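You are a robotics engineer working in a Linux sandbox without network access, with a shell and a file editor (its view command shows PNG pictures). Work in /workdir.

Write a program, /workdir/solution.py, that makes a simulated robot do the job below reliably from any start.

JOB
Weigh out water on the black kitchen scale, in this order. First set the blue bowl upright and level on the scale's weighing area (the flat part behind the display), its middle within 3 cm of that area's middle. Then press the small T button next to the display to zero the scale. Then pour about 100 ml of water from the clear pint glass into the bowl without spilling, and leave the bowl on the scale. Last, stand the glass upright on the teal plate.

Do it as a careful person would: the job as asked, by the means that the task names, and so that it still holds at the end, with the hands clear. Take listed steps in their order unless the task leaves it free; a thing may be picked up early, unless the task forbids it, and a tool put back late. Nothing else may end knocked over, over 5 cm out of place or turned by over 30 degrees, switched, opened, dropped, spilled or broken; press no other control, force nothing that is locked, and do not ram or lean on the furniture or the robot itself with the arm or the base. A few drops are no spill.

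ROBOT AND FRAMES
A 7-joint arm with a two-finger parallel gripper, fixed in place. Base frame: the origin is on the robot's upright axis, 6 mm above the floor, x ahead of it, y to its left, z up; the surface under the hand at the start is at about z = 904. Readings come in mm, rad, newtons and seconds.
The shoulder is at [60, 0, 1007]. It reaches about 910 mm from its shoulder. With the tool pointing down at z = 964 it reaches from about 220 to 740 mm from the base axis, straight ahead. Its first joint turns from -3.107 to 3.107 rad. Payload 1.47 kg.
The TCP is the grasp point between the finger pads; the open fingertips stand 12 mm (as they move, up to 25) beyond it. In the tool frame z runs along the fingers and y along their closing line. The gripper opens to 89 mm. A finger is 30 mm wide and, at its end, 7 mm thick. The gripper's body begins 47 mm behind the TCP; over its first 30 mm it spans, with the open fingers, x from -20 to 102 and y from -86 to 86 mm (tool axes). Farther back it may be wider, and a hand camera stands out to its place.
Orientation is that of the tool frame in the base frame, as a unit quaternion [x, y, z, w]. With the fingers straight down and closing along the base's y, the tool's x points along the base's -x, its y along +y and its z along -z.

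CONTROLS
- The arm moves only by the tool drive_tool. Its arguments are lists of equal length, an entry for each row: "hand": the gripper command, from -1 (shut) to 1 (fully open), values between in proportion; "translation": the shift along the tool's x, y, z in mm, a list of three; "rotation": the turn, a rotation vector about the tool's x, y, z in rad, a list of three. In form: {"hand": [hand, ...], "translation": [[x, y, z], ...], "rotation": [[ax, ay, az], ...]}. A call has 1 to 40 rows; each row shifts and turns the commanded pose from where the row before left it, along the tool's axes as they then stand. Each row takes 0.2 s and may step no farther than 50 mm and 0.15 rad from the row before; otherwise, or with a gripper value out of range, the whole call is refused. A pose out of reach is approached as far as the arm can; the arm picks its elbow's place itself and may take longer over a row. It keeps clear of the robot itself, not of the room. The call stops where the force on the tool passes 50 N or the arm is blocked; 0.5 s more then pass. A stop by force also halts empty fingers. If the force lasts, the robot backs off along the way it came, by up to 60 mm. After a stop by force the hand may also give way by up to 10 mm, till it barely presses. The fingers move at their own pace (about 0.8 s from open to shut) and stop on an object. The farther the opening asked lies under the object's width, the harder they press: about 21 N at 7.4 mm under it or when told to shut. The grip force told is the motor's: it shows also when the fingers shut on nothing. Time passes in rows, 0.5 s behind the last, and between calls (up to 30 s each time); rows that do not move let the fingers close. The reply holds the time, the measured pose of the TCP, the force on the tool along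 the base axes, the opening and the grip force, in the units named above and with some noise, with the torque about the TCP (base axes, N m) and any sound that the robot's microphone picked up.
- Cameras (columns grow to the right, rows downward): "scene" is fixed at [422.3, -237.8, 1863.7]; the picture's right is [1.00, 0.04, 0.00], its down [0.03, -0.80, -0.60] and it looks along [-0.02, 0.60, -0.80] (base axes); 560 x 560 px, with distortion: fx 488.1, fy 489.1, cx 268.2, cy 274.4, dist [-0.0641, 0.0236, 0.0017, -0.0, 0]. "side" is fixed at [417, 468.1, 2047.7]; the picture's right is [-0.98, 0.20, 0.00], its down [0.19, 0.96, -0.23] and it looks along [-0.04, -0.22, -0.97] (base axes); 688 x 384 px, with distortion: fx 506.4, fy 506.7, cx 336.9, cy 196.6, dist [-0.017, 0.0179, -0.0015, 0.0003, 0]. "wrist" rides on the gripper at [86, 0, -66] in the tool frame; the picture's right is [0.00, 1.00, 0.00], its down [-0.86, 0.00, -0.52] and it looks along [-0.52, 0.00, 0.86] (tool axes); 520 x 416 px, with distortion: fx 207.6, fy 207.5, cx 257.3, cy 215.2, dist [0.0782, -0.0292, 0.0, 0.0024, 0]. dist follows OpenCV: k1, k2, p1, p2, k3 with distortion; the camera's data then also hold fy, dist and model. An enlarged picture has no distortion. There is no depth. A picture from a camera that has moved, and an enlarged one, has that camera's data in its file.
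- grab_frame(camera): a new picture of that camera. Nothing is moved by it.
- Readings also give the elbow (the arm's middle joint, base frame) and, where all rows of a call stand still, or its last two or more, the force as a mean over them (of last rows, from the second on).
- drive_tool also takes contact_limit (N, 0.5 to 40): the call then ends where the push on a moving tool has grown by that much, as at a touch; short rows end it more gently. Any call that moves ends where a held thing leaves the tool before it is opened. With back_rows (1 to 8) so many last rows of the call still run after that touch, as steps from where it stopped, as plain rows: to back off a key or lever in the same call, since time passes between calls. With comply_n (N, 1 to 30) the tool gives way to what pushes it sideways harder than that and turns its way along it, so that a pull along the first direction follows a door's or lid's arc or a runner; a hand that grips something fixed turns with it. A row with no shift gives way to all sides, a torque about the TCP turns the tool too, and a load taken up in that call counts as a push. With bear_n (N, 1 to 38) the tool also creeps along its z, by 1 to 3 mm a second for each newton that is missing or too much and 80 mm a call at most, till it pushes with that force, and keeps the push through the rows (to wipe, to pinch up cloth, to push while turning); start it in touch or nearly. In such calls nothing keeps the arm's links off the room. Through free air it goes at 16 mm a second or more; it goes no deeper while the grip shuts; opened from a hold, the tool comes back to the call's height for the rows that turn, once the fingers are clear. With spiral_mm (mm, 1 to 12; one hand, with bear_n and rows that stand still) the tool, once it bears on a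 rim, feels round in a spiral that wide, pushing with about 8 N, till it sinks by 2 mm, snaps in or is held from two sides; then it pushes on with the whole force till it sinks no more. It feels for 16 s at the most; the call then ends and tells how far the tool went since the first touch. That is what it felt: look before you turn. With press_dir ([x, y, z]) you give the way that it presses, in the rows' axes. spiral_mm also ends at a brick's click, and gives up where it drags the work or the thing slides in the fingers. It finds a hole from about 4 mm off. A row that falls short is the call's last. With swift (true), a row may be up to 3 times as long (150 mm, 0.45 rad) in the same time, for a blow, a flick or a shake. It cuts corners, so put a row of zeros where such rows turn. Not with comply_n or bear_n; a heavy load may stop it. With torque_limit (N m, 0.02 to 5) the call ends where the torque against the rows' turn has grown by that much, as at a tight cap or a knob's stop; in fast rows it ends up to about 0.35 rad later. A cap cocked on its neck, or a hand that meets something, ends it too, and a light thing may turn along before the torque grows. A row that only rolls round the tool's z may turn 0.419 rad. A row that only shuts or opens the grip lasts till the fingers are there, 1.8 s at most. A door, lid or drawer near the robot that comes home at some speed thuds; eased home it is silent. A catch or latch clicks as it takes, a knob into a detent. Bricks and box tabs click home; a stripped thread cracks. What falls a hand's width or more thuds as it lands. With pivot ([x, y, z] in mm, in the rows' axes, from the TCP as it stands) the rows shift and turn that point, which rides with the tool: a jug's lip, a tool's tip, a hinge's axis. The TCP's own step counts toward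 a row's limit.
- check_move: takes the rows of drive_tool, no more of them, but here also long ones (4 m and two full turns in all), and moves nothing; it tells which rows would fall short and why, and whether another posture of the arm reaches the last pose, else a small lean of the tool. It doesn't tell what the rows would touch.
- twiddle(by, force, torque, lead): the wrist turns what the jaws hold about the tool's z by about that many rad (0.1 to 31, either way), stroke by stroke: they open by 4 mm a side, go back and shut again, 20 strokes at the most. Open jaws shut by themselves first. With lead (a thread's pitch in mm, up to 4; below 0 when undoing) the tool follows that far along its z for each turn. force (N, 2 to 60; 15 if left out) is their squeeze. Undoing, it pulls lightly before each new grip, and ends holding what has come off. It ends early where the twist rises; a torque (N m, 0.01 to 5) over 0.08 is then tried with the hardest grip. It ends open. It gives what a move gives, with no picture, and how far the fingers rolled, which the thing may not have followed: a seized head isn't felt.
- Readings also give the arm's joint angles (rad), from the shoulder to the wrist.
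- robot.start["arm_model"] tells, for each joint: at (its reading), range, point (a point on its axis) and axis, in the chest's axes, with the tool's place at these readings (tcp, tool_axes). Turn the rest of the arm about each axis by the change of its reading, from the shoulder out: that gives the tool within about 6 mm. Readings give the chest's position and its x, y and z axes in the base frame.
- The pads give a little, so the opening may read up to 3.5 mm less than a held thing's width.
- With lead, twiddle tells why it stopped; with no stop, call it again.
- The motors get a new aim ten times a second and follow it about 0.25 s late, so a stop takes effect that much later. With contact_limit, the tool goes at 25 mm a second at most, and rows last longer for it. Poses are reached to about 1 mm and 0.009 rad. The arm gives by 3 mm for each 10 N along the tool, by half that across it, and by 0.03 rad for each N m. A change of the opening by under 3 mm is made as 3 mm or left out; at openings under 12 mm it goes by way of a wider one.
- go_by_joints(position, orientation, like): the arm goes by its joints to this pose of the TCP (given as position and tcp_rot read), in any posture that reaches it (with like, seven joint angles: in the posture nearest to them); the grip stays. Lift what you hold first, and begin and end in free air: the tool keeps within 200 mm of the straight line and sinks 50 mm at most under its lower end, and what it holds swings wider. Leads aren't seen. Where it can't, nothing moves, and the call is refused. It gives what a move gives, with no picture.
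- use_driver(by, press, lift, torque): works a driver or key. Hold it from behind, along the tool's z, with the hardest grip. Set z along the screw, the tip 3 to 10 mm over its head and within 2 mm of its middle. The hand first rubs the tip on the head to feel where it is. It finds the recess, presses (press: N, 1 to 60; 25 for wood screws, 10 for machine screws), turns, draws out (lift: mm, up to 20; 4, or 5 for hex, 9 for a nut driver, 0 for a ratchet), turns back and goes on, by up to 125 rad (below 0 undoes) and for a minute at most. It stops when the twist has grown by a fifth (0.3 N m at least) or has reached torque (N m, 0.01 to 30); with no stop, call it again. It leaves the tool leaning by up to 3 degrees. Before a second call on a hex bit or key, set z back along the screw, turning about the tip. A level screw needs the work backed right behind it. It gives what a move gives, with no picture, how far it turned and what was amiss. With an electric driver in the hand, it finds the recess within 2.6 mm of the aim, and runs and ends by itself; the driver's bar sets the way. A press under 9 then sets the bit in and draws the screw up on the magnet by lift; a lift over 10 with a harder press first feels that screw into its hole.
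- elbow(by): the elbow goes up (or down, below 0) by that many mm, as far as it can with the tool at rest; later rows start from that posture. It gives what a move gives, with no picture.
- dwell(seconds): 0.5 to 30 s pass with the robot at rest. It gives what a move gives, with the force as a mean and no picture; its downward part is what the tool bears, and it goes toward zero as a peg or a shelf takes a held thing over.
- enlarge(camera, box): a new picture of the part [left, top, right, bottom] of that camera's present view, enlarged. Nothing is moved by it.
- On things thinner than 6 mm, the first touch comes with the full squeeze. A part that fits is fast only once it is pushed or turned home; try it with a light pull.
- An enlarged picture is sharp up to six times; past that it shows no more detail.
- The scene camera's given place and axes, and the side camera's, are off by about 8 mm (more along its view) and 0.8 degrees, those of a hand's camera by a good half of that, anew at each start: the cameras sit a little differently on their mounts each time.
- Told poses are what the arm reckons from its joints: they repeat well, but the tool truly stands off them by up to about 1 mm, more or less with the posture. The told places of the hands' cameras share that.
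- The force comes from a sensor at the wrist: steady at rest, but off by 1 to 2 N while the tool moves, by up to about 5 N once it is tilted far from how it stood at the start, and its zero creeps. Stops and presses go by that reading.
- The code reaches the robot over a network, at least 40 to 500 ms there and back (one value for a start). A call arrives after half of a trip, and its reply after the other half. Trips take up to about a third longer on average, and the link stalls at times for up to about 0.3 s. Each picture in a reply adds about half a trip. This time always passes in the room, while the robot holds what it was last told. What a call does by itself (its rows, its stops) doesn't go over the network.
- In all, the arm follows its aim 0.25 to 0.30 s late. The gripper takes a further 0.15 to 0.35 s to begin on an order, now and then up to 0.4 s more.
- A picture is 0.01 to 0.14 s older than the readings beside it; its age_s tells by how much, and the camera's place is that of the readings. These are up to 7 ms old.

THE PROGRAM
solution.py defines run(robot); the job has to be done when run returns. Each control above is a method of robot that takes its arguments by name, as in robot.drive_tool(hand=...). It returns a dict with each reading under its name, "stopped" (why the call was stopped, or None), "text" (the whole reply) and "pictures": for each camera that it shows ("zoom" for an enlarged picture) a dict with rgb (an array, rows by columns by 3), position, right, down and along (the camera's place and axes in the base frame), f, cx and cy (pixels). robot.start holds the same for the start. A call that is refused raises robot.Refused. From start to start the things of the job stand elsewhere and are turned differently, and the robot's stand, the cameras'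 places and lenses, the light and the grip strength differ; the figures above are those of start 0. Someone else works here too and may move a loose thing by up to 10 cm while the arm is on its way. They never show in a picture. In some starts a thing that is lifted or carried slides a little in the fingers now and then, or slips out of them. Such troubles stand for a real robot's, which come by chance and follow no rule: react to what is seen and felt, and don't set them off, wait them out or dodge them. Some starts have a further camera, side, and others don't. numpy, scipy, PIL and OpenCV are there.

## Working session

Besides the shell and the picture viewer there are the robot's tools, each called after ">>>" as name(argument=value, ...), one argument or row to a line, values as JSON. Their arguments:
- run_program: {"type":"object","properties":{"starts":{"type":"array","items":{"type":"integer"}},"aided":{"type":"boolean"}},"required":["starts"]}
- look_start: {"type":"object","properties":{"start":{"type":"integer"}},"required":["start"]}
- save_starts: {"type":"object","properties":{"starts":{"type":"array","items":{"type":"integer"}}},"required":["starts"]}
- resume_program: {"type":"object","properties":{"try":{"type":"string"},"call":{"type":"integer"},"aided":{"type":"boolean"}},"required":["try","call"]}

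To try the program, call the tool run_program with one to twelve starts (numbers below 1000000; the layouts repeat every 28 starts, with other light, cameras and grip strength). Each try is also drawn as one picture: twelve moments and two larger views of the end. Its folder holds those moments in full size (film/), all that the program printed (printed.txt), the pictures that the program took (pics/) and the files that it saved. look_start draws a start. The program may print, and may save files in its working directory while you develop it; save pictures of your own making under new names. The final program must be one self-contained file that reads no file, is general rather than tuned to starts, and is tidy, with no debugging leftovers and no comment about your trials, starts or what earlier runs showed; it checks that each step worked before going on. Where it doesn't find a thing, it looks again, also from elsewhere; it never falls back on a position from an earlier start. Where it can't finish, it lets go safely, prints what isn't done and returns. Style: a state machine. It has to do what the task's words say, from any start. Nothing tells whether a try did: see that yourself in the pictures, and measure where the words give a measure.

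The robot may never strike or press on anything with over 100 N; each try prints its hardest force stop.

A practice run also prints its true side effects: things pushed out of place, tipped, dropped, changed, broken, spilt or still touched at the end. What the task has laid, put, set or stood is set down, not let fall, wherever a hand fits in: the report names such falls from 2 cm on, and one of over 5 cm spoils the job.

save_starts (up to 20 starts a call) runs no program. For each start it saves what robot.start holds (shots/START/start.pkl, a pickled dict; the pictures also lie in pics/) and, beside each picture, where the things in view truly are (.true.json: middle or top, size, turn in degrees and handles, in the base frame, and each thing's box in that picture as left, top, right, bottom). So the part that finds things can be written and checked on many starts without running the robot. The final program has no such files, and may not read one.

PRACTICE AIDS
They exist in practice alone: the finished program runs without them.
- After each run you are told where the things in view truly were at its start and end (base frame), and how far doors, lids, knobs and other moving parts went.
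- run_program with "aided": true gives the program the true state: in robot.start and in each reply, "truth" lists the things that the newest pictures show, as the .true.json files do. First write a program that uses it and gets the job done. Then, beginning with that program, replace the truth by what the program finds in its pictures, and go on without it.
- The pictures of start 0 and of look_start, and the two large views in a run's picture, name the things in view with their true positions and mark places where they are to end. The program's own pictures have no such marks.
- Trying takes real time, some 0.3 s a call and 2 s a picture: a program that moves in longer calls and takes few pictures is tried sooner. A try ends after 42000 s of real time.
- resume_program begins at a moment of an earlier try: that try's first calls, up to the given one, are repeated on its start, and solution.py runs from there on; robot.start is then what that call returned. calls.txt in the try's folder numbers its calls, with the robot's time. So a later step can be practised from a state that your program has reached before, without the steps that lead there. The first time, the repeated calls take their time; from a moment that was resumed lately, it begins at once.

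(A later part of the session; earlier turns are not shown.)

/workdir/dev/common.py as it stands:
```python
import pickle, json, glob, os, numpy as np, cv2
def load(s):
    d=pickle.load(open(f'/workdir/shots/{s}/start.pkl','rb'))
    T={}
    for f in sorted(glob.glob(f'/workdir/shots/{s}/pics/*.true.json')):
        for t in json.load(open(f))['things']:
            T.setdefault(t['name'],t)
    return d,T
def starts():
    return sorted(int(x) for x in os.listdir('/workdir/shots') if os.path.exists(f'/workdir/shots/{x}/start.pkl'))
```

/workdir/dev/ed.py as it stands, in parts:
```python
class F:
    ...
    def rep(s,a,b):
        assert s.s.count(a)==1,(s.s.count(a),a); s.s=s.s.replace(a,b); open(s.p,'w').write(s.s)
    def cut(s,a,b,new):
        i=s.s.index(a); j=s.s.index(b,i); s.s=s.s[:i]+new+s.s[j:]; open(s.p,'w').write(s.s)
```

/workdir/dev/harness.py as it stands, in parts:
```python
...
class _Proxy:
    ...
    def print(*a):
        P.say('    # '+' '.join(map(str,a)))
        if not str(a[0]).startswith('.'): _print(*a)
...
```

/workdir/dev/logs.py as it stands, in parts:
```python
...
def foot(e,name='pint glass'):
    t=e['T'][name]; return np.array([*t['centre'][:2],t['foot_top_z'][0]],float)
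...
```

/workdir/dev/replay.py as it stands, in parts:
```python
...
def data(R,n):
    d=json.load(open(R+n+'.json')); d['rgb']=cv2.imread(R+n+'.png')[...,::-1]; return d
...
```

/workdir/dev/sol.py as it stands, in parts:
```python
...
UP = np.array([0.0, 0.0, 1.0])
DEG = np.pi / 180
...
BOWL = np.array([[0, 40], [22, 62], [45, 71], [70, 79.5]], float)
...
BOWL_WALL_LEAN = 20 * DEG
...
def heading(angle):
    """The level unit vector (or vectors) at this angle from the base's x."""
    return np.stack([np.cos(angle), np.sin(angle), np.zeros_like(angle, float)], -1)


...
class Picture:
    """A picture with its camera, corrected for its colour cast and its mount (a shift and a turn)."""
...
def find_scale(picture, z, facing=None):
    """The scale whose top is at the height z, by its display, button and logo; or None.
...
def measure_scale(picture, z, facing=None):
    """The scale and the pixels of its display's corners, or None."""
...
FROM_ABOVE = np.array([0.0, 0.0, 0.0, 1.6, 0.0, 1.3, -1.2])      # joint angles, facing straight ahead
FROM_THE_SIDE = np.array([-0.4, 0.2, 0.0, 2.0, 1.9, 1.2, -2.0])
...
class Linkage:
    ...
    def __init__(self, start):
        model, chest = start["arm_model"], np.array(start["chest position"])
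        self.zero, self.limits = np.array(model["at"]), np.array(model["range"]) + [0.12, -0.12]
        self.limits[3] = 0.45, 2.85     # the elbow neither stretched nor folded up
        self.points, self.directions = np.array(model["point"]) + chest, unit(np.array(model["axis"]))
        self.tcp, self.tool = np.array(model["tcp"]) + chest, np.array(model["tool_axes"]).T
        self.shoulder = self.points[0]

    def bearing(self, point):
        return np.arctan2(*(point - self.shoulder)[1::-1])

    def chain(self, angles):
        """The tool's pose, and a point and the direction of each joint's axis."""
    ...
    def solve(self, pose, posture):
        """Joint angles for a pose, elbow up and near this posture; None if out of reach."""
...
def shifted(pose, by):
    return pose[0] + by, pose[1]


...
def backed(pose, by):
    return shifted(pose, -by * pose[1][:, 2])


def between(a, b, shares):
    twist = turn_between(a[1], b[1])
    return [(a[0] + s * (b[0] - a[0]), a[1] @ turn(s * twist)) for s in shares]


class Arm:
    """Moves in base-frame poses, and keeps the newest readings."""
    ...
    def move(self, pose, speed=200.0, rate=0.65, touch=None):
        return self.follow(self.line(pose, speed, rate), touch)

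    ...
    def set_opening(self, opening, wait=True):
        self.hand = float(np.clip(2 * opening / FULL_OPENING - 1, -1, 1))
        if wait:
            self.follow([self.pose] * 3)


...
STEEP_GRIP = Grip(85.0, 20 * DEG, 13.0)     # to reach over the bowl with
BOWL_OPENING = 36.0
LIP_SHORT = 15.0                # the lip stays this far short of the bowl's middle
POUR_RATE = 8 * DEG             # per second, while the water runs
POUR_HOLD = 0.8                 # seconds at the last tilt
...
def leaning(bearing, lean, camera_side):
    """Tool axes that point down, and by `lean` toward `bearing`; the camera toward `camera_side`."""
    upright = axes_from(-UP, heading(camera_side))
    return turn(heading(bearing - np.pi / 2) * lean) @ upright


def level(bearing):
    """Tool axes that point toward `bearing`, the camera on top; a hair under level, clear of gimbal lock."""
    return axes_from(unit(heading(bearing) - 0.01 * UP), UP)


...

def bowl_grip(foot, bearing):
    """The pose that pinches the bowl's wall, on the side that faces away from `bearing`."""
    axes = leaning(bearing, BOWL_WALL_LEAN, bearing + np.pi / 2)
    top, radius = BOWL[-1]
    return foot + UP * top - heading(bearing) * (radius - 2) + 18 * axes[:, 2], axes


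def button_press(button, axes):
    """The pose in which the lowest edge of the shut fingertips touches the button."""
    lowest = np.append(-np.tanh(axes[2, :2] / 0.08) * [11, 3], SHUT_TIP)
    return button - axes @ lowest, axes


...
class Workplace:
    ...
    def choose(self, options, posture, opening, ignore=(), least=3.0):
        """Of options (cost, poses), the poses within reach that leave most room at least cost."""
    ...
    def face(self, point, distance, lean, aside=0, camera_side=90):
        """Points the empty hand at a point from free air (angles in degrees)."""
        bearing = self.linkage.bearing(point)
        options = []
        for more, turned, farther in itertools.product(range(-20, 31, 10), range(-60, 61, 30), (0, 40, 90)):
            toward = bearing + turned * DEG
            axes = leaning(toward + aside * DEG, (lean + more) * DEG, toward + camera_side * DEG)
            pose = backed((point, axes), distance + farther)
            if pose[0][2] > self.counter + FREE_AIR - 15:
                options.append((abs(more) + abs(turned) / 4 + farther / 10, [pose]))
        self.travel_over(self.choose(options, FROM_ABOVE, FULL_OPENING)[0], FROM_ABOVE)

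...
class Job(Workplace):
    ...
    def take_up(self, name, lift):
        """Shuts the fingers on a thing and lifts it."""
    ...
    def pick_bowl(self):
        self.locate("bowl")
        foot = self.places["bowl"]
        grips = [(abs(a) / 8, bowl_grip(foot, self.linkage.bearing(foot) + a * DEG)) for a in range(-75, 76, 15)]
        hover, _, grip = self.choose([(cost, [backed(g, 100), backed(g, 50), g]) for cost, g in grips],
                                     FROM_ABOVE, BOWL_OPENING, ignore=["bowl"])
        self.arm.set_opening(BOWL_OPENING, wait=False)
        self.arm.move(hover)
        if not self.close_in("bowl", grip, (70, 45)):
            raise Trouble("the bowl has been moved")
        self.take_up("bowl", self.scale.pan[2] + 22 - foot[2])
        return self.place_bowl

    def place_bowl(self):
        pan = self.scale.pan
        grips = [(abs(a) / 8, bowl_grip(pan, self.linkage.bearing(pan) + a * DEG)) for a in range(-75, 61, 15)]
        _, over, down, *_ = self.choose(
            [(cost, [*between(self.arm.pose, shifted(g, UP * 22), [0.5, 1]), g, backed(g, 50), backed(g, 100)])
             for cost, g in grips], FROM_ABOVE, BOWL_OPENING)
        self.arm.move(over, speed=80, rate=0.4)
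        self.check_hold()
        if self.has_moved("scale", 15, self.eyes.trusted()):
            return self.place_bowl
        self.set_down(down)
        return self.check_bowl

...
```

>>> run_program(
  starts=[172,173,174,175,176,177,178,179,180,181,182,183],
)

```text
start 172: the program ran to its end; ended at 310 s after 205 calls; force stops 0; side effects: none; picture: runs/028_start172/film.png
truly, at the start (base frame, mm): prep bowl middle [536.0, -426.0, 944.0], turned 99.0 degrees; kitchen scale pan top [349.0, -513.0, 926.0], turned -174.0 degrees; kitchen scale tare button middle [284.0, -415.0, 927.0], slid to -0.0 (shut 0.0, open 2.0); pint glass middle [39.0, -522.0, 982.0], turned -88.0 degrees; side plate middle [125.0, -844.0, 918.0], turned 158.0 degrees
truly, at the end (base frame, mm): prep bowl middle [351.0, -515.0, 962.0], turned 81.0 degrees; kitchen scale pan top [349.0, -513.0, 926.0], turned -174.0 degrees; kitchen scale tare button middle [284.0, -415.0, 927.0], slid to -0.0 (shut 0.0, open 2.0); pint glass middle [124.0, -842.0, 988.0], turned -90.0 degrees; side plate middle [125.0, -844.0, 918.0], turned 158.0 degrees; kitchen scale middle [347.0, -495.0, 917.0], turned -174.0 degrees
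truly, parts that move: kitchen scale tare button slides from 0 (shut) to 2 (open) mm: -0 at the start, -0 to 1.1 on the way, -0 at the end; soap dispenser pump slides from 0 (shut) to 13 (open) mm: -0 at the start, -0 to -0 on the way, -0 at the end
Trouble: the bowl has been moved.
Trouble: the glass has shifted in the fingers.
The scale shows 98 g.
The scale shows 98 g.

start 173: the program ran to its end; ended at 256 s after 182 calls; force stops 0; side effects: none; picture: runs/028_start173/film.png
truly, at the start (base frame, mm): prep bowl middle [530.0, 408.0, 941.0], turned -94.0 degrees; kitchen scale pan top [570.0, 170.0, 923.0], turned -90.0 degrees; kitchen scale tare button middle [467.0, 114.0, 924.0], slid to -0.0 (shut 0.0, open 2.0); pint glass middle [628.0, -200.0, 979.0], turned 179.0 degrees; side plate middle [851.0, -137.0, 915.0], turned -115.0 degrees
truly, at the end (base frame, mm): prep bowl middle [569.0, 175.0, 959.0], turned -110.0 degrees; kitchen scale pan top [570.0, 170.0, 923.0], turned -90.0 degrees; kitchen scale tare button middle [467.0, 114.0, 924.0], slid to -0.0 (shut 0.0, open 2.0); pint glass middle [847.0, -139.0, 985.0], turned -159.0 degrees; side plate middle [851.0, -137.0, 915.0], turned -115.0 degrees; kitchen scale middle [552.0, 170.0, 914.0], turned -90.0 degrees
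truly, parts that move: kitchen scale tare button slides from 0 (shut) to 2 (open) mm: -0 at the start, -0 to 1 on the way, -0 at the end; soap dispenser pump slides from 0 (shut) to 13 (open) mm: -0 at the start, -0 to -0 on the way, -0 at the end
Trouble: the glass has shifted in the fingers.
The scale shows 100 g.
The scale shows 100 g.

start 174: the program ran to its end; ended at 220 s after 130 calls; force stops 0; side effects: none; picture: runs/028_start174/film.png
truly, at the start (base frame, mm): prep bowl middle [562.0, -450.0, 954.0], turned -156.0 degrees; kitchen scale pan top [323.0, -564.0, 937.0], turned 178.0 degrees; kitchen scale tare button middle [272.0, -459.0, 938.0], slid to -0.0 (shut 0.0, open 2.0); pint glass middle [170.0, -416.0, 993.0], turned -65.0 degrees; side plate middle [51.0, -796.0, 929.0], turned -38.0 degrees; kitchen scale middle [324.0, -546.0, 928.0], turned 178.0 degrees
truly, at the end (base frame, mm): prep bowl middle [321.0, -566.0, 972.0], turned 178.0 degrees; kitchen scale pan top [323.0, -564.0, 937.0], turned 178.0 degrees; kitchen scale tare button middle [272.0, -459.0, 938.0], slid to -0.0 (shut 0.0, open 2.0); pint glass middle [51.0, -794.0, 999.0], turned -105.0 degrees; side plate middle [51.0, -796.0, 929.0], turned -38.0 degrees; kitchen scale middle [324.0, -546.0, 928.0], turned 178.0 degrees
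truly, parts that move: kitchen scale tare button slides from 0 (shut) to 2 (open) mm: -0 at the start, -0 to 1.1 on the way, -0 at the end; soap dispenser pump slides from 0 (shut) to 13 (open) mm: -0 at the start, -0 to -0 on the way, -0 at the end; peninsula second drawer slides from 0 (shut) to 410 (open) mm: 0 at the start, 0 to 0 on the way, 0 at the end
The scale shows 99 g.
The scale shows 99 g.

start 175: the program ran to its end; ended at 202 s after 130 calls; force stops 0; side effects: none; picture: runs/028_start175/film.png
truly, at the start (base frame, mm): prep bowl middle [570.0, -454.0, 954.0], turned -162.0 degrees; kitchen scale pan top [359.0, -486.0, 937.0], turned 178.0 degrees; kitchen scale tare button middle [307.0, -381.0, 938.0], slid to -0.0 (shut 0.0, open 2.0); pint glass middle [161.0, -440.0, 993.0], turned 12.0 degrees; side plate middle [50.0, -775.0, 928.0], turned -115.0 degrees; kitchen scale middle [360.0, -468.0, 928.0], turned 178.0 degrees
truly, at the end (base frame, mm): prep bowl middle [356.0, -488.0, 972.0], turned 177.0 degrees; kitchen scale pan top [359.0, -486.0, 937.0], turned 178.0 degrees; kitchen scale tare button middle [307.0, -381.0, 938.0], slid to -0.0 (shut 0.0, open 2.0); pint glass middle [50.0, -774.0, 999.0], turned -33.0 degrees; side plate middle [50.0, -775.0, 928.0], turned -115.0 degrees; kitchen scale middle [360.0, -468.0, 928.0], turned 178.0 degrees
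truly, parts that move: kitchen scale tare button slides from 0 (shut) to 2 (open) mm: -0 at the start, -0 to 0.9 on the way, -0 at the end; soap dispenser pump slides from 0 (shut) to 13 (open) mm: -0 at the start, -0 to -0 on the way, -0 at the end
The scale shows 99 g.
The scale shows 99 g.

start 176: the program ran to its end; ended at 235 s after 148 calls; force stops 0; side effects: none; picture: runs/028_start176/film.png
truly, at the start (base frame, mm): prep bowl middle [213.0, 548.0, 954.0], turned -129.0 degrees; kitchen scale pan top [404.0, 387.0, 936.0], turned -49.0 degrees; kitchen scale tare button middle [361.0, 277.0, 937.0], slid to -0.0 (shut 0.0, open 2.0); pint glass middle [555.0, 79.0, 993.0], turned 61.0 degrees; side plate middle [724.0, 347.0, 928.0], turned 144.0 degrees; kitchen scale middle [390.0, 375.0, 927.0], turned -49.0 degrees
truly, at the end (base frame, mm): prep bowl middle [402.0, 390.0, 972.0], turned -151.0 degrees; kitchen scale pan top [404.0, 387.0, 936.0], turned -49.0 degrees; kitchen scale tare button middle [361.0, 277.0, 937.0], slid to -0.0 (shut 0.0, open 2.0); pint glass middle [720.0, 346.0, 999.0], turned 41.0 degrees; side plate middle [724.0, 347.0, 928.0], turned 144.0 degrees; kitchen scale middle [390.0, 375.0, 927.0], turned -49.0 degrees
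truly, parts that move: kitchen scale tare button slides from 0 (shut) to 2 (open) mm: -0 at the start, -0 to 1.3 on the way, -0 at the end
Trouble: the scale's display is not seen clearly.
The scale shows 100 g.
The scale shows 100 g.

start 177: the program ran to its end; ended at 208 s after 130 calls; force stops 0; side effects: none; picture: runs/028_start177/film.png
truly, at the start (base frame, mm): prep bowl middle [246.0, 585.0, 950.0], turned -88.0 degrees; kitchen scale pan top [427.0, 447.0, 932.0], turned -48.0 degrees; kitchen scale tare button middle [386.0, 337.0, 933.0], slid to -0.0 (shut 0.0, open 2.0); pint glass middle [741.0, 135.0, 989.0], turned -143.0 degrees; side plate middle [693.0, 379.0, 924.0], turned 101.0 degrees
truly, at the end (base frame, mm): prep bowl middle [427.0, 446.0, 968.0], turned -110.0 degrees; kitchen scale pan top [427.0, 447.0, 932.0], turned -48.0 degrees; kitchen scale tare button middle [386.0, 337.0, 933.0], slid to -0.0 (shut 0.0, open 2.0); pint glass middle [691.0, 377.0, 995.0], turned -119.0 degrees; side plate middle [693.0, 379.0, 924.0], turned 101.0 degrees; kitchen scale middle [413.0, 435.0, 923.0], turned -48.0 degrees
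truly, parts that move: kitchen scale tare button slides from 0 (shut) to 2 (open) mm: -0 at the start, -0 to 1.5 on the way, -0 at the end
The scale shows 97 g.
The scale shows 97 g.

start 178: the program ran to its end; ended at 201 s after 130 calls; force stops 0; side effects: none; picture: runs/028_start178/film.png
truly, at the start (base frame, mm): prep bowl middle [54.0, 582.0, 937.0], turned -72.0 degrees; kitchen scale pan top [266.0, 475.0, 919.0], turned -43.0 degrees; kitchen scale tare button middle [235.0, 361.0, 920.0], slid to -0.0 (shut 0.0, open 2.0); pint glass middle [575.0, 298.0, 975.0], turned 106.0 degrees; side plate middle [491.0, 601.0, 911.0], turned 106.0 degrees
truly, at the end (base frame, mm): prep bowl middle [266.0, 477.0, 955.0], turned -96.0 degrees; kitchen scale pan top [266.0, 475.0, 919.0], turned -43.0 degrees; kitchen scale tare button middle [235.0, 361.0, 920.0], slid to -0.0 (shut 0.0, open 2.0); pint glass middle [490.0, 599.0, 981.0], turned 116.0 degrees; side plate middle [491.0, 601.0, 911.0], turned 106.0 degrees; kitchen scale middle [254.0, 461.0, 910.0], turned -43.0 degrees
truly, parts that move: kitchen scale tare button slides from 0 (shut) to 2 (open) mm: -0 at the start, -0 to 0.8 on the way, -0 at the end
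The scale shows 105 g.
The scale shows 105 g.

start 179: the program ran to its end; ended at 185 s after 130 calls; force stops 0; side effects: none; picture: runs/028_start179/film.png
truly, at the start (base frame, mm): prep bowl middle [149.0, 693.0, 943.0], turned -30.0 degrees; kitchen scale pan top [337.0, 550.0, 926.0], turned -50.0 degrees; kitchen scale tare button middle [293.0, 441.0, 927.0], slid to -0.0 (shut 0.0, open 2.0); pint glass middle [420.0, 284.0, 982.0], turned -33.0 degrees; side plate middle [668.0, 345.0, 918.0], turned -30.0 degrees
truly, at the end (base frame, mm): prep bowl middle [339.0, 551.0, 961.0], turned -51.0 degrees; kitchen scale pan top [337.0, 550.0, 926.0], turned -50.0 degrees; kitchen scale tare button middle [293.0, 441.0, 927.0], slid to -0.0 (shut 0.0, open 2.0); pint glass middle [666.0, 344.0, 988.0], turned -49.0 degrees; side plate middle [668.0, 345.0, 918.0], turned -30.0 degrees; kitchen scale middle [323.0, 539.0, 917.0], turned -50.0 degrees
truly, parts that move: kitchen scale tare button slides from 0 (shut) to 2 (open) mm: -0 at the start, -0 to 0.6 on the way, -0 at the end; soap dispenser pump slides from 0 (shut) to 13 (open) mm: -0 at the start, -0 to -0 on the way, -0 at the end
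The scale shows 102 g.
The scale shows 102 g.

start 180: the simulator could not run this start; take another

start 181: the program ran to its end; ended at 472 s after 313 calls; force stops 0; side effects: none; picture: runs/028_start181/film.png
truly, at the start (base frame, mm): prep bowl middle [799.0, -375.0, 953.0], turned 150.0 degrees; kitchen scale pan top [576.0, -424.0, 936.0], turned -179.0 degrees; kitchen scale tare button middle [519.0, -321.0, 937.0], slid to -0.0 (shut 0.0, open 2.0); pint glass middle [217.0, -588.0, 992.0], turned -91.0 degrees; side plate middle [434.0, -766.0, 928.0], turned -176.0 degrees
truly, at the end (base frame, mm): prep bowl middle [578.0, -428.0, 971.0], turned 123.0 degrees; kitchen scale pan top [576.0, -424.0, 936.0], turned -179.0 degrees; kitchen scale tare button middle [519.0, -321.0, 937.0], slid to -0.0 (shut 0.0, open 2.0); pint glass middle [433.0, -765.0, 998.0], turned -127.0 degrees; side plate middle [434.0, -766.0, 928.0], turned -176.0 degrees; kitchen scale middle [576.0, -406.0, 927.0], turned -179.0 degrees
truly, parts that move: kitchen scale tare button slides from 0 (shut) to 2 (open) mm: -0 at the start, -0 to 1.4 on the way, -0 at the end
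Trouble: the bowl has been moved.
Trouble: the hand fell short of its aim.
Trouble: the hand fell short of its aim.
Trouble: the hand fell short of its aim.
Trouble: the hand fell short of its aim.
Trouble: the glass has shifted in the fingers.
The scale shows 84 g.
The scale shows 107 g.
The scale shows 107 g.

start 182: the program ran to its end; ended at 196 s after 130 calls; force stops 0; side effects: none; picture: runs/028_start182/film.png
truly, at the start (base frame, mm): prep bowl middle [513.0, 317.0, 945.0], turned -83.0 degrees; kitchen scale pan top [601.0, 127.0, 927.0], turned -88.0 degrees; kitchen scale tare button middle [499.0, 68.0, 928.0], slid to -0.0 (shut 0.0, open 2.0); pint glass middle [515.0, -146.0, 983.0], turned -44.0 degrees; side plate middle [870.0, 162.0, 919.0], turned 60.0 degrees; kitchen scale middle [583.0, 127.0, 918.0], turned -88.0 degrees
truly, at the end (base frame, mm): prep bowl middle [602.0, 120.0, 963.0], turned -113.0 degrees; kitchen scale pan top [601.0, 127.0, 927.0], turned -88.0 degrees; kitchen scale tare button middle [499.0, 68.0, 928.0], slid to -0.0 (shut 0.0, open 2.0); pint glass middle [852.0, 158.0, 989.0], turned -19.0 degrees; side plate middle [870.0, 162.0, 919.0], turned 60.0 degrees; kitchen scale middle [583.0, 127.0, 918.0], turned -88.0 degrees
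truly, parts that move: kitchen scale tare button slides from 0 (shut) to 2 (open) mm: -0 at the start, -0 to 1 on the way, -0 at the end
The scale shows 97 g.
The scale shows 97 g.

start 183: the program ran to its end; ended at 170 s after 130 calls; force stops 0; side effects: none; picture: runs/028_start183/film.png
truly, at the start (base frame, mm): prep bowl middle [646.0, -340.0, 955.0], turned -126.0 degrees; kitchen scale pan top [425.0, -416.0, 938.0], turned -174.0 degrees; kitchen scale tare button middle [360.0, -318.0, 939.0], slid to -0.0 (shut 0.0, open 2.0); pint glass middle [155.0, -394.0, 994.0], turned 25.0 degrees; side plate middle [167.0, -772.0, 929.0], turned -131.0 degrees
truly, at the end (base frame, mm): prep bowl middle [427.0, -414.0, 973.0], turned -126.0 degrees; kitchen scale pan top [425.0, -416.0, 938.0], turned -174.0 degrees; kitchen scale tare button middle [360.0, -318.0, 939.0], slid to -0.0 (shut 0.0, open 2.0); pint glass middle [166.0, -770.0, 1000.0], turned 2.0 degrees; side plate middle [167.0, -772.0, 929.0], turned -131.0 degrees; kitchen scale middle [423.0, -398.0, 929.0], turned -174.0 degrees
truly, parts that move: kitchen scale tare button slides from 0 (shut) to 2 (open) mm: -0 at the start, -0 to 1.5 on the way, -0 at the end
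The scale shows 104 g.
The scale shows 104 g.
```

```bash
cd /workdir; cat dev/replay.py; head -c 600 runs/028_start181/calls.txt; echo; sed -n 28,140p runs/028_start181/calls.txt | cut -c1-60 | paste - - - | cut -c1-200; ls runs/028_start181/pics | grep png | tr '\n' ' ' | cut -c1-1500
```

```text
from sol import *; import json,glob,sys
def data(R,n):
    d=json.load(open(R+n+'.json')); d['rgb']=cv2.imread(R+n+'.png')[...,::-1]; return d
def eyes_of(R,z):
    class Rb: start={'pictures':{}}
    E=Eyes(Rb); views=[]
    for f in sorted(glob.glob(R+'0[0-2]*_zoom.png')):
        P=Picture(data(R,f.split('/')[-1][:-4]))
        if P.position[2]>1450: continue
        sc=find_scale(P,z); views.append(view_of_marks(P,sc))
    return E,E.fit_wrist([v for v in views if v],sc)
def tool_of(d):
    A=np.column_stack([d['right'],d['down'],d['along']]); C=np.column_stack([[0,1,0],unit(np.array([-0.857,0,-0.515])),unit(np.array([-0.515,0,0.857]))])
    T=A@C.T; return np.array(d['position'])-T@[86,0,-66],T
if __name__=='__main__':
    R='/workdir/runs/017_start104/pics/'
    E,sc=eyes_of(R,918); print(sc.pan,E.mounts)
    P=E.corrected('wrist',data(R,'092_zoom')); g=find_glass(P,np.array([526,233,sc.pan[2]-18]),12); print(g,water_in_glass(P,g),[np.round(water_line(P,g+d),3) for d in grid(*[(-1.5,0,1.5)]*2).reshape(-1,3)])
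    for n in (103,108,113,120,124,129):
        d=data(R,'%d_wrist'%n); t=tool_of(d); print(n,t[0].round(),height_of_grip(E.corrected('wrist',d),t,66,120))
1 0.1 s grab_frame
2 0.3 s grab_frame
3 0.6 s grab_frame
4 5.4 s go_by_joints
5 5.6 s grab_frame
6 8.5 s go_by_joints
7 8.6 s grab_frame
8 8.9 s enlarge
9 9.3 s enlarge
10 9.6 s enlarge
11 12.1 s go_by_joints
12 12.2 s grab_frame
13 12.5 s enlarge
14 14.2 s go_by_joints
15 14.4 s grab_frame
16 14.6 s enlarge
17 16.4 s go_by_joints
18 16.5 s grab_frame
19 16.8 s enlarge
20 17.1 s grab_frame
21 17.4 s grab_frame
22 17.6 s grab_frame
23 21.9 s go_by_joints
24 22.1 s grab_frame
25 24.4 s drive_tool
26 24.5 s grab_frame
27 26.3 s drive_tool
28 28.1 s drive_tool
29 30.8 s go_by_joints
30 30.9 s grab
28 28.1 s drive_tool	29 30.8 s go_by_joints	30 30.9 s grab_frame
31 34.0 s go_by_joints	32 34.1 s grab_frame	33 34.4 s grab_frame
34 34.6 s enlarge	35 34.9 s grab_frame	36 35.3 s enlarge
37 35.6 s grab_frame	38 37.5 s go_by_joints	39 37.6 s grab_frame
40 40.0 s go_by_joints	41 40.1 s grab_frame	42 43.1 s go_by_joints
43 43.3 s grab_frame	44 45.6 s drive_tool	45 45.8 s grab_frame
46 48.5 s drive_tool	47 48.7 s grab_frame	48 51.2 s drive_tool
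49 51.4 s grab_frame	50 54.9 s drive_tool	51 57.7 s drive_tool
52 59.2 s drive_tool	53 60.3 s drive_tool	54 61.8 s drive_tool
55 62.9 s drive_tool	56 67.3 s drive_tool	57 70.0 s drive_tool
58 72.4 s drive_tool	59 74.4 s drive_tool	60 77.0 s go_by_joints
61 77.2 s grab_frame	62 79.6 s go_by_joints	63 79.8 s grab_frame
64 80.0 s grab_frame	65 80.2 s enlarge	66 80.5 s grab_frame
67 80.8 s enlarge	68 81.0 s grab_frame	69 83.5 s go_by_joints
70 83.6 s grab_frame	71 85.7 s go_by_joints	72 85.8 s grab_frame
73 88.1 s drive_tool	74 88.2 s grab_frame	75 90.8 s drive_tool
76 90.9 s grab_frame	77 93.5 s drive_tool	78 93.7 s grab_frame
79 97.2 s drive_tool	80 99.3 s drive_tool	81 101.3 s drive_tool
82 102.5 s drive_tool	83 104.6 s drive_tool	84 105.7 s drive_tool
85 110.0 s drive_tool	86 112.7 s drive_tool	87 115.2 s drive_tool
88 117.0 s drive_tool	89 119.5 s go_by_joints	90 119.6 s grab_frame
91 122.0 s go_by_joints	92 122.2 s grab_frame	93 122.5 s grab_frame
94 122.7 s enlarge	95 123.0 s grab_frame	96 123.2 s enlarge
97 123.4 s grab_frame	98 126.1 s go_by_joints	99 126.2 s grab_frame
100 128.5 s go_by_joints	101 128.7 s grab_frame	102 130.9 s drive_tool
103 131.1 s grab_frame	104 133.9 s drive_tool	105 134.0 s grab_frame
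106 136.6 s drive_tool	107 136.8 s grab_frame	108 140.3 s drive_tool
109 142.9 s drive_tool	110 146.0 s drive_tool	111 150.7 s drive_tool
112 150.8 s grab_frame	113 154.1 s drive_tool	114 156.7 s drive_tool
115 159.2 s drive_tool	116 160.9 s drive_tool	117 164.2 s go_by_joints
118 164.4 s grab_frame	119 167.4 s go_by_joints	120 167.6 s grab_frame
121 167.8 s grab_frame	122 168.0 s enlarge	123 168.4 s grab_frame
124 168.6 s enlarge	125 168.9 s grab_frame	126 171.3 s go_by_joints
127 174.2 s drive_tool	128 175.7 s drive_tool	129 182.3 s drive_tool
130 186.1 s drive_tool	131 189.2 s drive_tool	132 190.7 s drive_tool
133 192.6 s go_by_joints	134 192.7 s grab_frame	135 193.0 s grab_frame
136 193.2 s enlarge	137 193.5 s grab_frame	138 193.8 s enlarge
139 195.6 s go_by_joints	140 195.7 s grab_frame	
000_scene.png 000_side.png 000_wrist.png 001_scene.png 002_side.png 003_wrist.png 006_wrist.png 008_wrist.png 009_zoom.png 010_zoom.png 011_zoom.png 014_wrist.png 015_zoom.png 017_wrist.png 018_zoom.png 020_wrist.png 021_zoom.png 022_scene.png 023_side.png 024_wrist.png 026_wrist.png 029_wrist.png 034_wrist.png 036_wrist.png 037_wrist.png 038_zoom.png 039_wrist.png 040_zoom.png 041_wrist.png 044_wrist.png 046_wrist.png 049_wrist.png 051_wrist.png 054_wrist.png 056_wrist.png 072_wrist.png 075_wrist.png 076_wrist.png 077_zoom.png 078_wrist.png 079_zoom.png 080_wrist.png 082_wrist.png 085_wrist.png 087_wrist.png 090_wrist.png 092_wrist.png 108_wrist.png 110_wrist.png 111_wrist.png 112_zoom.png 113_wrist.png 114_zoom.png 115_wrist.png 118_wrist.png 120_wrist.png 123_wrist.png 125_wrist.png 127_wrist.png 134_wrist.png 141_wrist.png 143_wrist.png 144_wrist.png 146_zoom.png 147_wrist.png 148_zoom.png 149_wrist.png 160_wrist.png 161_wrist.png 162_zoom.png 163_wrist.png 164_zoom.png 166_wrist.png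 168_wrist.png 172_wrist.png 174_wrist.png 176_wrist.png 178_wrist.png 179_zoom.png 180_wrist.png 182_wrist.png 185_wrist.png 201_side.png 202_wrist.png 203_wrist.png 204_wrist.png 207_wrist.png 210_wrist.png 217_wrist.png 219_wrist.png 220_wrist.png 221_zoom.png 222_wrist.png 223_zoom.png 224_wrist.png 226_wrist.png 228_wrist.png 232_wrist.png 234_wrist.png 236_wrist.png 238_wrist.png 240_wrist.png 242_wrist.png 258_side.png 259_wrist.png 261_side.png 262_wrist.png 267_wrist.png 269_wrist.png
```

View /workdir/runs/028_start181/film.png

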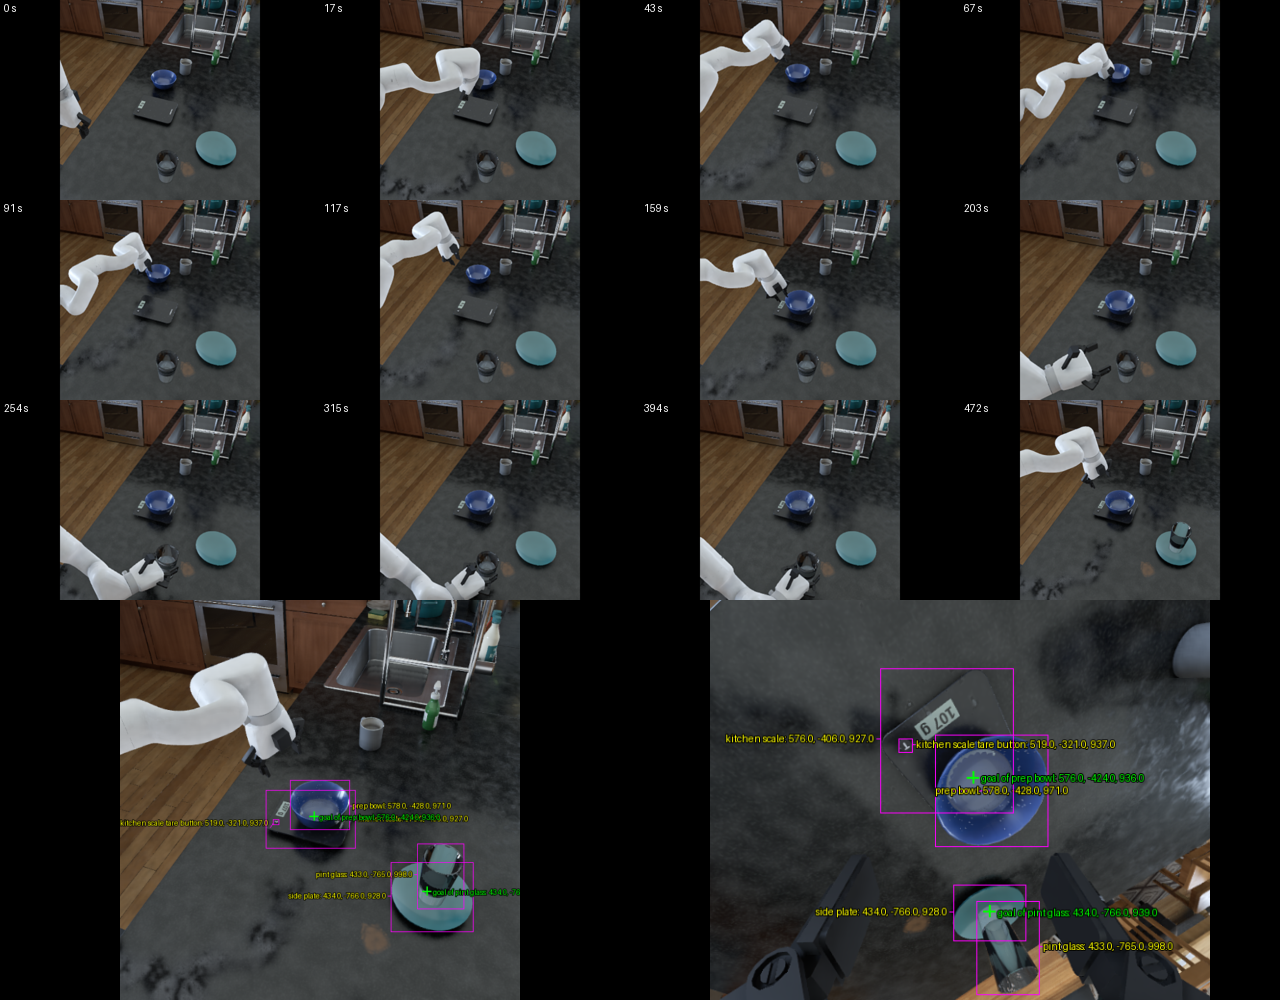

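```bash
cd /workdir; cat dev/sol.py - > solution.py <<'E'

def run(robot):
    np.set_printoptions(precision=3,suppress=True)
    print(robot.start['text'][:700])
    p=np.array(robot.start['position']); R=Rotation.from_quat(robot.start['tcp_rot']).as_matrix()
    rows=dict(hand=[-1]*8,translation=[(R.T@[0,0,5]).tolist()]*8,rotation=[[0,0,0]]*8)
    print(robot.check_move(**rows)['text'])
    print(robot.drive_tool(**rows)['text'])
E
```

```text
(no output)
```

>>> resume_program(
  try="028_start181",
  call=51,
)

```text
start 181: the program ran to its end; ended at 60 s after 2 calls; force stops 0; side effects: prep bowl is still touched; picture: runs/029_start181/film.png
truly, at the start (base frame, mm): prep bowl middle [799.0, -375.0, 953.0], turned 150.0 degrees; kitchen scale pan top [576.0, -424.0, 936.0], turned -179.0 degrees; kitchen scale tare button middle [519.0, -321.0, 937.0], slid to -0.0 (shut 0.0, open 2.0); pint glass middle [217.0, -588.0, 992.0], turned -91.0 degrees; side plate middle [434.0, -766.0, 928.0], turned -176.0 degrees
truly, at the end (base frame, mm): prep bowl middle [844.0, -317.0, 970.0], turned 147.0 degrees; kitchen scale pan top [576.0, -424.0, 936.0], turned -179.0 degrees; kitchen scale tare button middle [519.0, -321.0, 937.0], slid to -0.0 (shut 0.0, open 2.0); pint glass middle [217.0, -588.0, 992.0], turned -91.0 degrees; side plate middle [434.0, -766.0, 928.0], turned -176.0 degrees; kitchen scale middle [576.0, -406.0, 927.0], turned -179.0 degrees; mug middle [1001.0, -456.0, 962.0], turned 41.0 degrees
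truly, parts that move: kitchen scale tare button slides from 0 (shut) to 2 (open) mm: -0 at the start, -0 to -0 on the way, -0 at the end
time_s: 57.7
position: [782.3, -289.4, 970.7]
tcp_rot: [0.817, 0.552, 0.096, 0.139]
wrist_force: [-0.1, 0.5, -0.9]
mean force: [0.77, 0.39, -0.02]
torque: [0.1, 0.23, 0.0]
gripper_width: 6.7
grasp_force: 27.8
joint angles: [-0.363, 1.045, -0.063, 0.548, 0.063, 1.208, -1.587]
elbow: [320.0, -103.0, 1107.9]
joints allow a turn about the tool's z of: [4.712, -1.571]
chest position: [0.0, -0.2, 1007.1]
chest axes: [[1.0, 0.0, -0.0001], [0.0, 1.0, 0.0], [0.0001, 0.0, 1.0]]
would fall short: row 4, 8 (row 4: the arm is stretched; short by 6.0 mm and 0.0 rad; no clear posture reaches the last pose from here; it does with the tool turned by [-0.105, -0.244, 0.0] rad about the base axes)
time_s: 59.6
position: [779.9, -288.3, 985.3]
tcp_rot: [0.816, 0.551, 0.099, 0.143]
wrist_force: [-0.2, 0.4, -4.1]
torque: [0.04, 0.21, -0.02]
gripper_width: 6.7
grasp_force: 28.0
joint angles: [-0.372, 1.012, -0.035, 0.569, 0.035, 1.21, -1.58]
elbow: [317.0, -102.0, 1118.0]
out of reach, approached as far as the arm can: row 4 (row 4: the arm is stretched; short by 6.0 mm and 0.0 rad)
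joints allow a turn about the tool's z of: [4.712, -1.571]
chest position: [-0.1, -0.2, 1007.1]
chest axes: [[1.0, 0.0, 0.0], [0.0, 1.0, 0.0], [0.0, 0.0, 1.0]]
```

```bash
cd /workdir; cp dev/sol.py solution.py; grep -o "^ *[0-9]* .* q=\[[^]]*\]" runs/0[12]*/log.txt | awk -F'q=\\[' '{split($2,a,","); if(a[4]+0<0.75) print a[4], $1}' | sort -n | cut -c1-130 | head -12; cat dev/mock.py; cat dev/t_reach.py | head -30
```

```text
 0.4 runs/021_start126/log.txt:130 1086s drive_tool:  place_glass>carry              t=184.6 p=[610, 618, 1077] w=75.3/27.0 F=[-0.
 0.5 runs/013_start20/log.txt: 11   19s go_by_joints: calibrate>face>travel_over     t=9.9 p=[202, 553, 1158] w=88.8/0.1 F=[0.0, -
 0.5 runs/014_start30/log.txt:200 1315s drive_tool:  check_bowl>locate>look_closely>face>travel_over t=326.7 p=[723, -421, 1217] w
 0.5 runs/014_start30/log.txt:268 1516s drive_tool:  check_bowl>locate>look_closely>face>travel_over t=425.3 p=[723, -421, 1217] w
 0.5 runs/014_start30/log.txt:338 1720s go_by_joints: pick_glass>locate>look_closely>face>travel_over t=522.2 p=[731, -405, 1217] 
 0.5 runs/014_start30/log.txt:346 1753s drive_tool:  pick_glass>locate>look_closely>face>travel_over t=539.4 p=[728, -412, 1216] w
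 0.5 runs/014_start30/log.txt:348 1757s go_by_joints: pick_glass>locate>look_closely>face>travel_over t=541.0 p=[728, -411, 1218] 
 0.5 runs/014_start30/log.txt:429 1983s drive_tool:  pick_glass>locate>look_closely>face>travel_over t=650.1 p=[732, -404, 1217] w
 0.5 runs/014_start30/log.txt:441 2023s go_by_joints: pick_glass>locate>look_closely>face>travel_over t=670.5 p=[728, -412, 1216] 
 0.5 runs/014_start30/log.txt:470 2113s drive_tool:  pick_glass>locate>look_closely>face>travel_over t=713.6 p=[723, -421, 1216] w
 0.5 runs/014_start30/log.txt:509 2218s drive_tool:  pick_glass>locate>look_closely>face>travel_over t=767.6 p=[727, -411, 1217] w
 0.5 runs/014_start30/log.txt:511 2221s go_by_joints: pick_glass>locate>look_closely>face>travel_over t=769.2 p=[727, -413, 1218] 
from common import *
import sol,sys,time
from sol import *
class R:
    Refused=ZeroDivisionError
    def black_out(s,p): pass
class MArm(Arm):
    def follow(s,poses,touch=None):
        J=s.job; rows=s.rows(poses)
        if np.linalg.norm(rows['translation'],axis=1).max()>50 or np.linalg.norm(rows['rotation'],axis=1).max()>0.15: J.notes.append('ROWLIMIT@'+J.cur())
        for p in poses[::-1][::2]:
            q=s.linkage.solve(p,J.posture)
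            if q is None: J.notes.append('noIK@'+J.cur()); break
            st=J.cur(); ig={'pick_bowl':['bowl'],'place_bowl':['bowl'],'tare':['scale'],'pick_glass':['glass'],'place_glass':['glass','plate']}.get(st,[])
            b=np.vstack([hand_balls(p,s.opening),s.linkage.balls(q)]+([glass_balls(p,(J.grip.height+J.slid))] if J.held=="glass" and J.grip is LEVEL_GRIP else []))
            r=J.room(b,ig)
            if r<J.least[0] and st!='place_bowl': J.least=(round(float(r)),st)
        s.pose=poses[-1]
        if touch and sys._getframe(2).f_code.co_name=='set_down':
            s.pose=shifted(s.pose,UP*10); J.T[J.held]=J.scale.pan.copy() if J.held=='bowl' else s.pose[0]-UP*(J.grip.height+J.slid); return True
        if touch and touch>5: J.g=0; return True
        return False
    def swing(s,pose,angles): s.pose=pose
    def set_opening(s,o,wait=True): s.opening=o or {'pick_bowl':7,'pick_glass':np.random.uniform(71,75)}.get(s.job.cur(),0)
class M(Job):
    def cur(s):
        f=sys._getframe()
        while f.f_back.f_code.co_name!='attempt': f=f.f_back
        return f.f_code.co_name
    def calibrate(s):
        s.look_closely('scale')
        for aside, lean, camera_side in ((0, 25, 0), (-90, 25, 50), (0, 10, 100), (90, 25, 150)): s.face(s.places["scale"], 250, lean, aside, camera_side)
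        return s.pick_bowl
    def spot(s,name,p):
        if name!='scale': s.places[name]=s.T[name]
        return True
    def reading(s,c): return 100 if s.last_tilt else s.g
    def measure_water(s): return 215.
    def measure_slide(s): s.slid=s.gh-70; return True
    def turn_to_edges(s,play):
        a=((bearing_of(s.arm.pose)-s.linkage.bearing(s.places['glass']))/DEG+180)%360-180
        if play<0.1 or abs(a-55)>16: s.notes.append('play%.0f a%.0f'%(play/DEG,a))
        Job.turn_to_edges(s,play)
    def recover(s): return None
def trial(st,rng=None):
    d,T=load(st); r=R(); r.start=d; J=M(r); J.arm=MArm(r); J.arm.job=J; J.notes=[]; J.least=(99,''); J.g=352; J.gh=70; J.glass_grips=5
    J.eyes.take=lambda c:R(); J.eyes.mounts={'wrist':0}
    t=T['kitchen scale pan']; J.note_scale(Scale(t['top'],t['yaw']*DEG)); J.counter=t['top'][2]-18
    J.T={n:np.array([*T[k]['centre'][:2],J.counter]) for n,k in {'bowl':'prep bowl','glass':'pint glass','plate':'side plate'}.items()}
    what=''
    if rng is not None:
        J.gh=rng.choice([70,92]); what=rng.choice(['bowl','glass','glass','plate']); rad={'bowl':80,'glass':43,'plate':95}
        while True:
            p=J.T[what]+heading(rng.uniform(0,6.3))*rng.uniform(60,100)
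            if all(apart(p,J.T[n])>rad[n]+rad[what]+10 for n in rad if n!=what) and gap_to_scale(np.array([[*p,rad[what]]]),J.scale)>10 and apart(p,J.linkage.shoulder)>280: break
        J.T[what]=p; what+=' %s r%d'%(((p-J.scale.pan)@J.scale.axes)[:2].round(),apart(p,J.linkage.shoulder))
    J.places.update(J.T)
    def pr(x):
        if x.startswith('Trouble'):
            import traceback; J.notes.append(x+'>'.join(f.name for f in traceback.extract_tb(sys.exc_info()[2])[1:]))
    sol.print=pr
    t=time.time(); J.run()
    if J.notes or (J.least[0]<9 and J.least[1]!='place_bowl') or J.grip is STEEP_GRIP: print(st,what,J.grip.height,J.least,sorted(set(J.notes)),'%.1fs'%(time.time()-t),flush=True)
if __name__=='__main__':
    n=int(sys.argv[1])
    for k in range(max(n,1)):
        for st in starts()[:27 if n else 99]: trial(st,np.random.default_rng(st+100*k) if n else None)
from common import *
from sol import *
for s in (14,15,19,25,5,6):
    d,T=load(s); K=Linkage(d)
    print(s,[(n,int(apart(np.array(T[n]['centre']),K.shoulder)),int(K.bearing(np.array(T[n]['centre']))/DEG)) for n in ('pint glass','side plate')])
print('   ',''.join('%5d'%a for a in range(-10,140,10)))
for b in (0,-50):
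  for z in (985,1100):
    print('bearing',b,'z',z)
    for r in (260,300,340,380,420,460,500,700,800,830,860,880,900):
        if b and r>500: continue
        row=''
        for a in range(-10,140,10):
            q=K.solve((K.shoulder*[1,1,0]+r*heading(b*DEG)+UP*z,level((b+a)*DEG)),FROM_THE_SIDE)
            row+='    .' if q is None else ' %4.1f'%q[3]
        print(r,row)
print(K.solve((np.array([900,0,985.]),level(15*DEG)),FROM_THE_SIDE))
```

```bash
cd /workdir; cat dev/sol.py - > solution.py <<'E'

def run(robot):
    import re
    np.set_printoptions(precision=2,suppress=True)
    A=Arm(robot); K=A.linkage; K.limits[3,0]=0.05; b=K.bearing(A.pose[0])
    cases=[(z,leaning(b,l*DEG,b+np.pi/2),FROM_ABOVE,'lean%d'%l) for z in (970,1050,1170) for l in (0,20,40)]
    cases+=[(z,level(b+a*DEG),FROM_THE_SIDE,'lev%d'%a) for z in (990,1110) for a in (10,30,60)]
    for z,R,post,name in cases:
        pose=lambda r:(K.shoulder*[1,1,0]+r*heading(b)+UP*z,R)
        r=500
        while K.solve(pose(r+10),post) is not None: r+=10
        rs=r-90+3*np.arange(36)
        try: t=robot.check_move(**A.rows([pose(x) for x in rs]))['text']
        except robot.Refused as e: print(e); continue
        m=re.search(r'row (\d+)',t)
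        if not m: print(z,name,t); continue
        x=rs[int(m.group(1))-1]; q=K.solve(pose(x),post)
        print(z,name,'max',r,'fails',x,q, q is not None and np.linalg.norm(K.chain(q)[1][5]-K.shoulder).round(),re.search(r'\((.*?)(;|\))',t).group(1),re.search('short by [0-9.]*',t).group(0))
E
```

```text
(no output)
```

>>> resume_program(
  try="028_start181",
  call=51,
)

```text
start 181: the program ran to its end; ended at 61 s after 15 calls; force stops 0; side effects: prep bowl is still touched; picture: runs/030_start181/film.png
truly, at the start (base frame, mm): prep bowl middle [799.0, -375.0, 953.0], turned 150.0 degrees; kitchen scale pan top [576.0, -424.0, 936.0], turned -179.0 degrees; kitchen scale tare button middle [519.0, -321.0, 937.0], slid to -0.0 (shut 0.0, open 2.0); pint glass middle [217.0, -588.0, 992.0], turned -91.0 degrees; side plate middle [434.0, -766.0, 928.0], turned -176.0 degrees
truly, at the end (base frame, mm): prep bowl middle [847.0, -318.0, 955.0], turned 147.0 degrees; kitchen scale pan top [576.0, -424.0, 936.0], turned -179.0 degrees; kitchen scale tare button middle [519.0, -321.0, 937.0], slid to -0.0 (shut 0.0, open 2.0); pint glass middle [217.0, -588.0, 992.0], turned -91.0 degrees; side plate middle [434.0, -766.0, 928.0], turned -176.0 degrees; kitchen scale middle [576.0, -406.0, 927.0], turned -179.0 degrees; mug middle [1001.0, -456.0, 962.0], turned 41.0 degrees
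truly, parts that move: kitchen scale tare button slides from 0 (shut) to 2 (open) mm: -0 at the start, -0 to -0 on the way, -0 at the end
970 lean0 max 690 fails 696 None False row 33: the arm is stretched short by 5.0
970 lean20 max 780 fails 789 None False row 34: the arm is stretched short by 5.0
970 lean40 max 850 fails 862 None False row 35: the arm is stretched short by 4.0
1050 lean0 max 650 fails 662 None False row 35: the arm is stretched short by 3.0
1050 lean20 max 750 fails 762 None False row 35: the arm is stretched short by 4.0
1050 lean40 max 840 fails 846 None False row 33: the arm is stretched short by 5.0
1170 lean0 max 580 fails 589 None False row 34: the arm is stretched short by 5.0
1170 lean20 max 690 fails 699 None False row 34: the arm is stretched short by 4.0
1170 lean40 max 790 fails 799 None False row 34: the arm is stretched short by 5.0
990 lev10 every row is in reach
990 lev30 max 890 fails 902 None False row 35: the arm is stretched short by 5.0
990 lev60 max 810 fails 816 None False row 33: the arm is stretched short by 3.0
1110 lev10 max 890 fails 902 None False row 35: the arm is stretched short by 4.0
1110 lev30 max 880 fails 895 None False row 36: the arm is stretched short by 5.0
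1110 lev60 max 800 fails 812 None False row 35: the arm is stretched short by 5.0
```

```bash
cd /workdir; python3 - <<'E'
import sys; sys.path.insert(0,'dev')
from ed import F
F('f_arm.py').rep("self.limits[3] = 0.45, 2.85 ","self.limits[3] = 0.62, 2.85 ")
f=F('h_job.py')
f.cut("def bowl_grip(","def button_press(",'''def bowl_grip(foot, bearing, slant=0.0):
    """The pose that pinches the bowl's wall, on the side that faces away from `bearing`; a slant reaches farther."""
    along_wall, axes = (leaning(bearing, BOWL_WALL_LEAN + more, bearing + np.pi / 2) for more in (0, slant))
    top, radius = BOWL[-1]
    return foot + UP * top - heading(bearing) * (radius - 2) + 18 * along_wall[:, 2], axes


''')
f.cut('''        foot = self.places["bowl"]
        grips = [(abs(a) / 8, bowl_grip(foot''','''        self.arm.set_opening(BOWL_OPENING, wait=False)''','''        foot, options = self.places["bowl"], []
        lift = self.scale.pan[2] + BOWL_CLEARANCE - foot[2]
        for a, slant in itertools.product(range(-75, 76, 15), range(0, 25, 6)):
            grip = bowl_grip(foot, self.linkage.bearing(foot) + a * DEG, slant * DEG)
            options.append((abs(a) / 8 + 2 * slant, [*(backed(grip, b) for b in (100, 50, 0)), shifted(grip, UP * lift)]))
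        hover, _, grip, _ = self.choose(options, FROM_ABOVE, BOWL_OPENING, ignore=["bowl"])
''')
f.rep('''            options.append((abs(a) / 8 + 2 * slant, [*(backed(grip, b) for b in (100, 50, 0)), shifted(grip, UP * lift)]))
''','''            poses = [backed(grip, 100), backed(grip, 50), grip, shifted(grip, UP * lift)]
            options.append((abs(a) / 8 + 2 * slant, poses))
''')
f.rep('''self.take_up("bowl", self.scale.pan[2] + 22 - foot[2])''','''self.take_up("bowl", lift)''')
f.cut('''        pan = self.scale.pan
        grips =''','''        self.arm.move(over, speed=80, rate=0.4)''','''        options = []
        for a in range(-75, 61, 15):
            down = bowl_grip(self.scale.pan, self.linkage.bearing(self.scale.pan) + a * DEG)
            way = between(self.arm.pose, shifted(down, UP * BOWL_CLEARANCE), [0.5, 1])
            options.append((abs(a) / 8, [*way, down, backed(down, 50), backed(down, 100)]))
        _, over, down, *_ = self.choose(options, FROM_ABOVE, BOWL_OPENING)
''')
f.rep('''BOWL_OPENING = 36.0
''','''BOWL_OPENING = 36.0
BOWL_CLEARANCE = 22.0           # the carried bowl's foot passes this high over the scale
''')
E
sh dev/build.sh; cp dev/sol.py solution.py; cat > /tmp/c.py <<'E'
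import sys; sys.path.insert(0,'/workdir/dev')
from replay import *
R='/workdir/runs/028_start176/pics/'
ims=[]
for f in sorted(glob.glob(R+'0[0-4]*_zoom.png')):
    n=f.split('/')[-1][:-4]; P=Picture(data(R,n))
    if P.position[2]>1450: continue
    print(n,[(bool(find_scale(P,z)),bool(measure_scale(P,z))) for z in (926,931,936)])
    ims.append(cv2.resize(cv2.imread(f),(400,320)))
cv2.imwrite('/tmp/m.png',np.vstack([np.hstack(ims[:4]),np.hstack(ims[4:8])]))
E
python3 /tmp/c.py; (timeout 550 python3 dev/mock.py 0 2>&1 | tail -12) & (timeout 550 python3 dev/mock.py 3 2>&1 | cut -c1-200 > /tmp/m3.txt); wait; grep -c . /tmp/m3.txt; grep Trouble /tmp/m3.txt
```

```text
011_zoom [(False, False), (False, False), (False, False)]
017_zoom [(True, True), (True, True), (True, True)]
021_zoom [(False, False), (False, False), (False, False)]
024_zoom [(True, True), (True, True), (True, True)]
030_zoom [(False, False), (False, False), (False, False)]
036_zoom [(True, True), (True, True), (True, True)]
040_zoom [(True, True), (True, True), (True, True)]
043_zoom [(True, True), (True, True), (True, True)]
14  85.0 (10, 'pour') [] 1.3s
15  70.0 (10, 'pour') ['play18 a75'] 1.1s
19  70.0 (10, 'pour') ['play18 a85'] 1.2s
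25  70.0 (10, 'pour') ['noIK@pour', 'play18 a85'] 1.1s
47  70.0 (10, 'pour') ['play18 a85'] 1.1s
53  70.0 (10, 'pour') ['play18 a85'] 1.1s
58  70.0 (7, 'place_glass') [] 1.1s
124  70.0 (10, 'pour') ['play18 a80'] 1.1s
154  85.0 (10, 'pour') [] 1.2s
19
5 plate [338. 356.] r934 85.0 (12, 'pour') ['Trouble: there is no clear way for the hand.pick_glass>locate>look_closely>face>choose'] 3.5s
13 plate [160. 431.] r932 85.0 (12, 'pour') ['Trouble: there is no clear way for the hand.pick_glass>locate>look_closely>face>choose'] 3.8s
```

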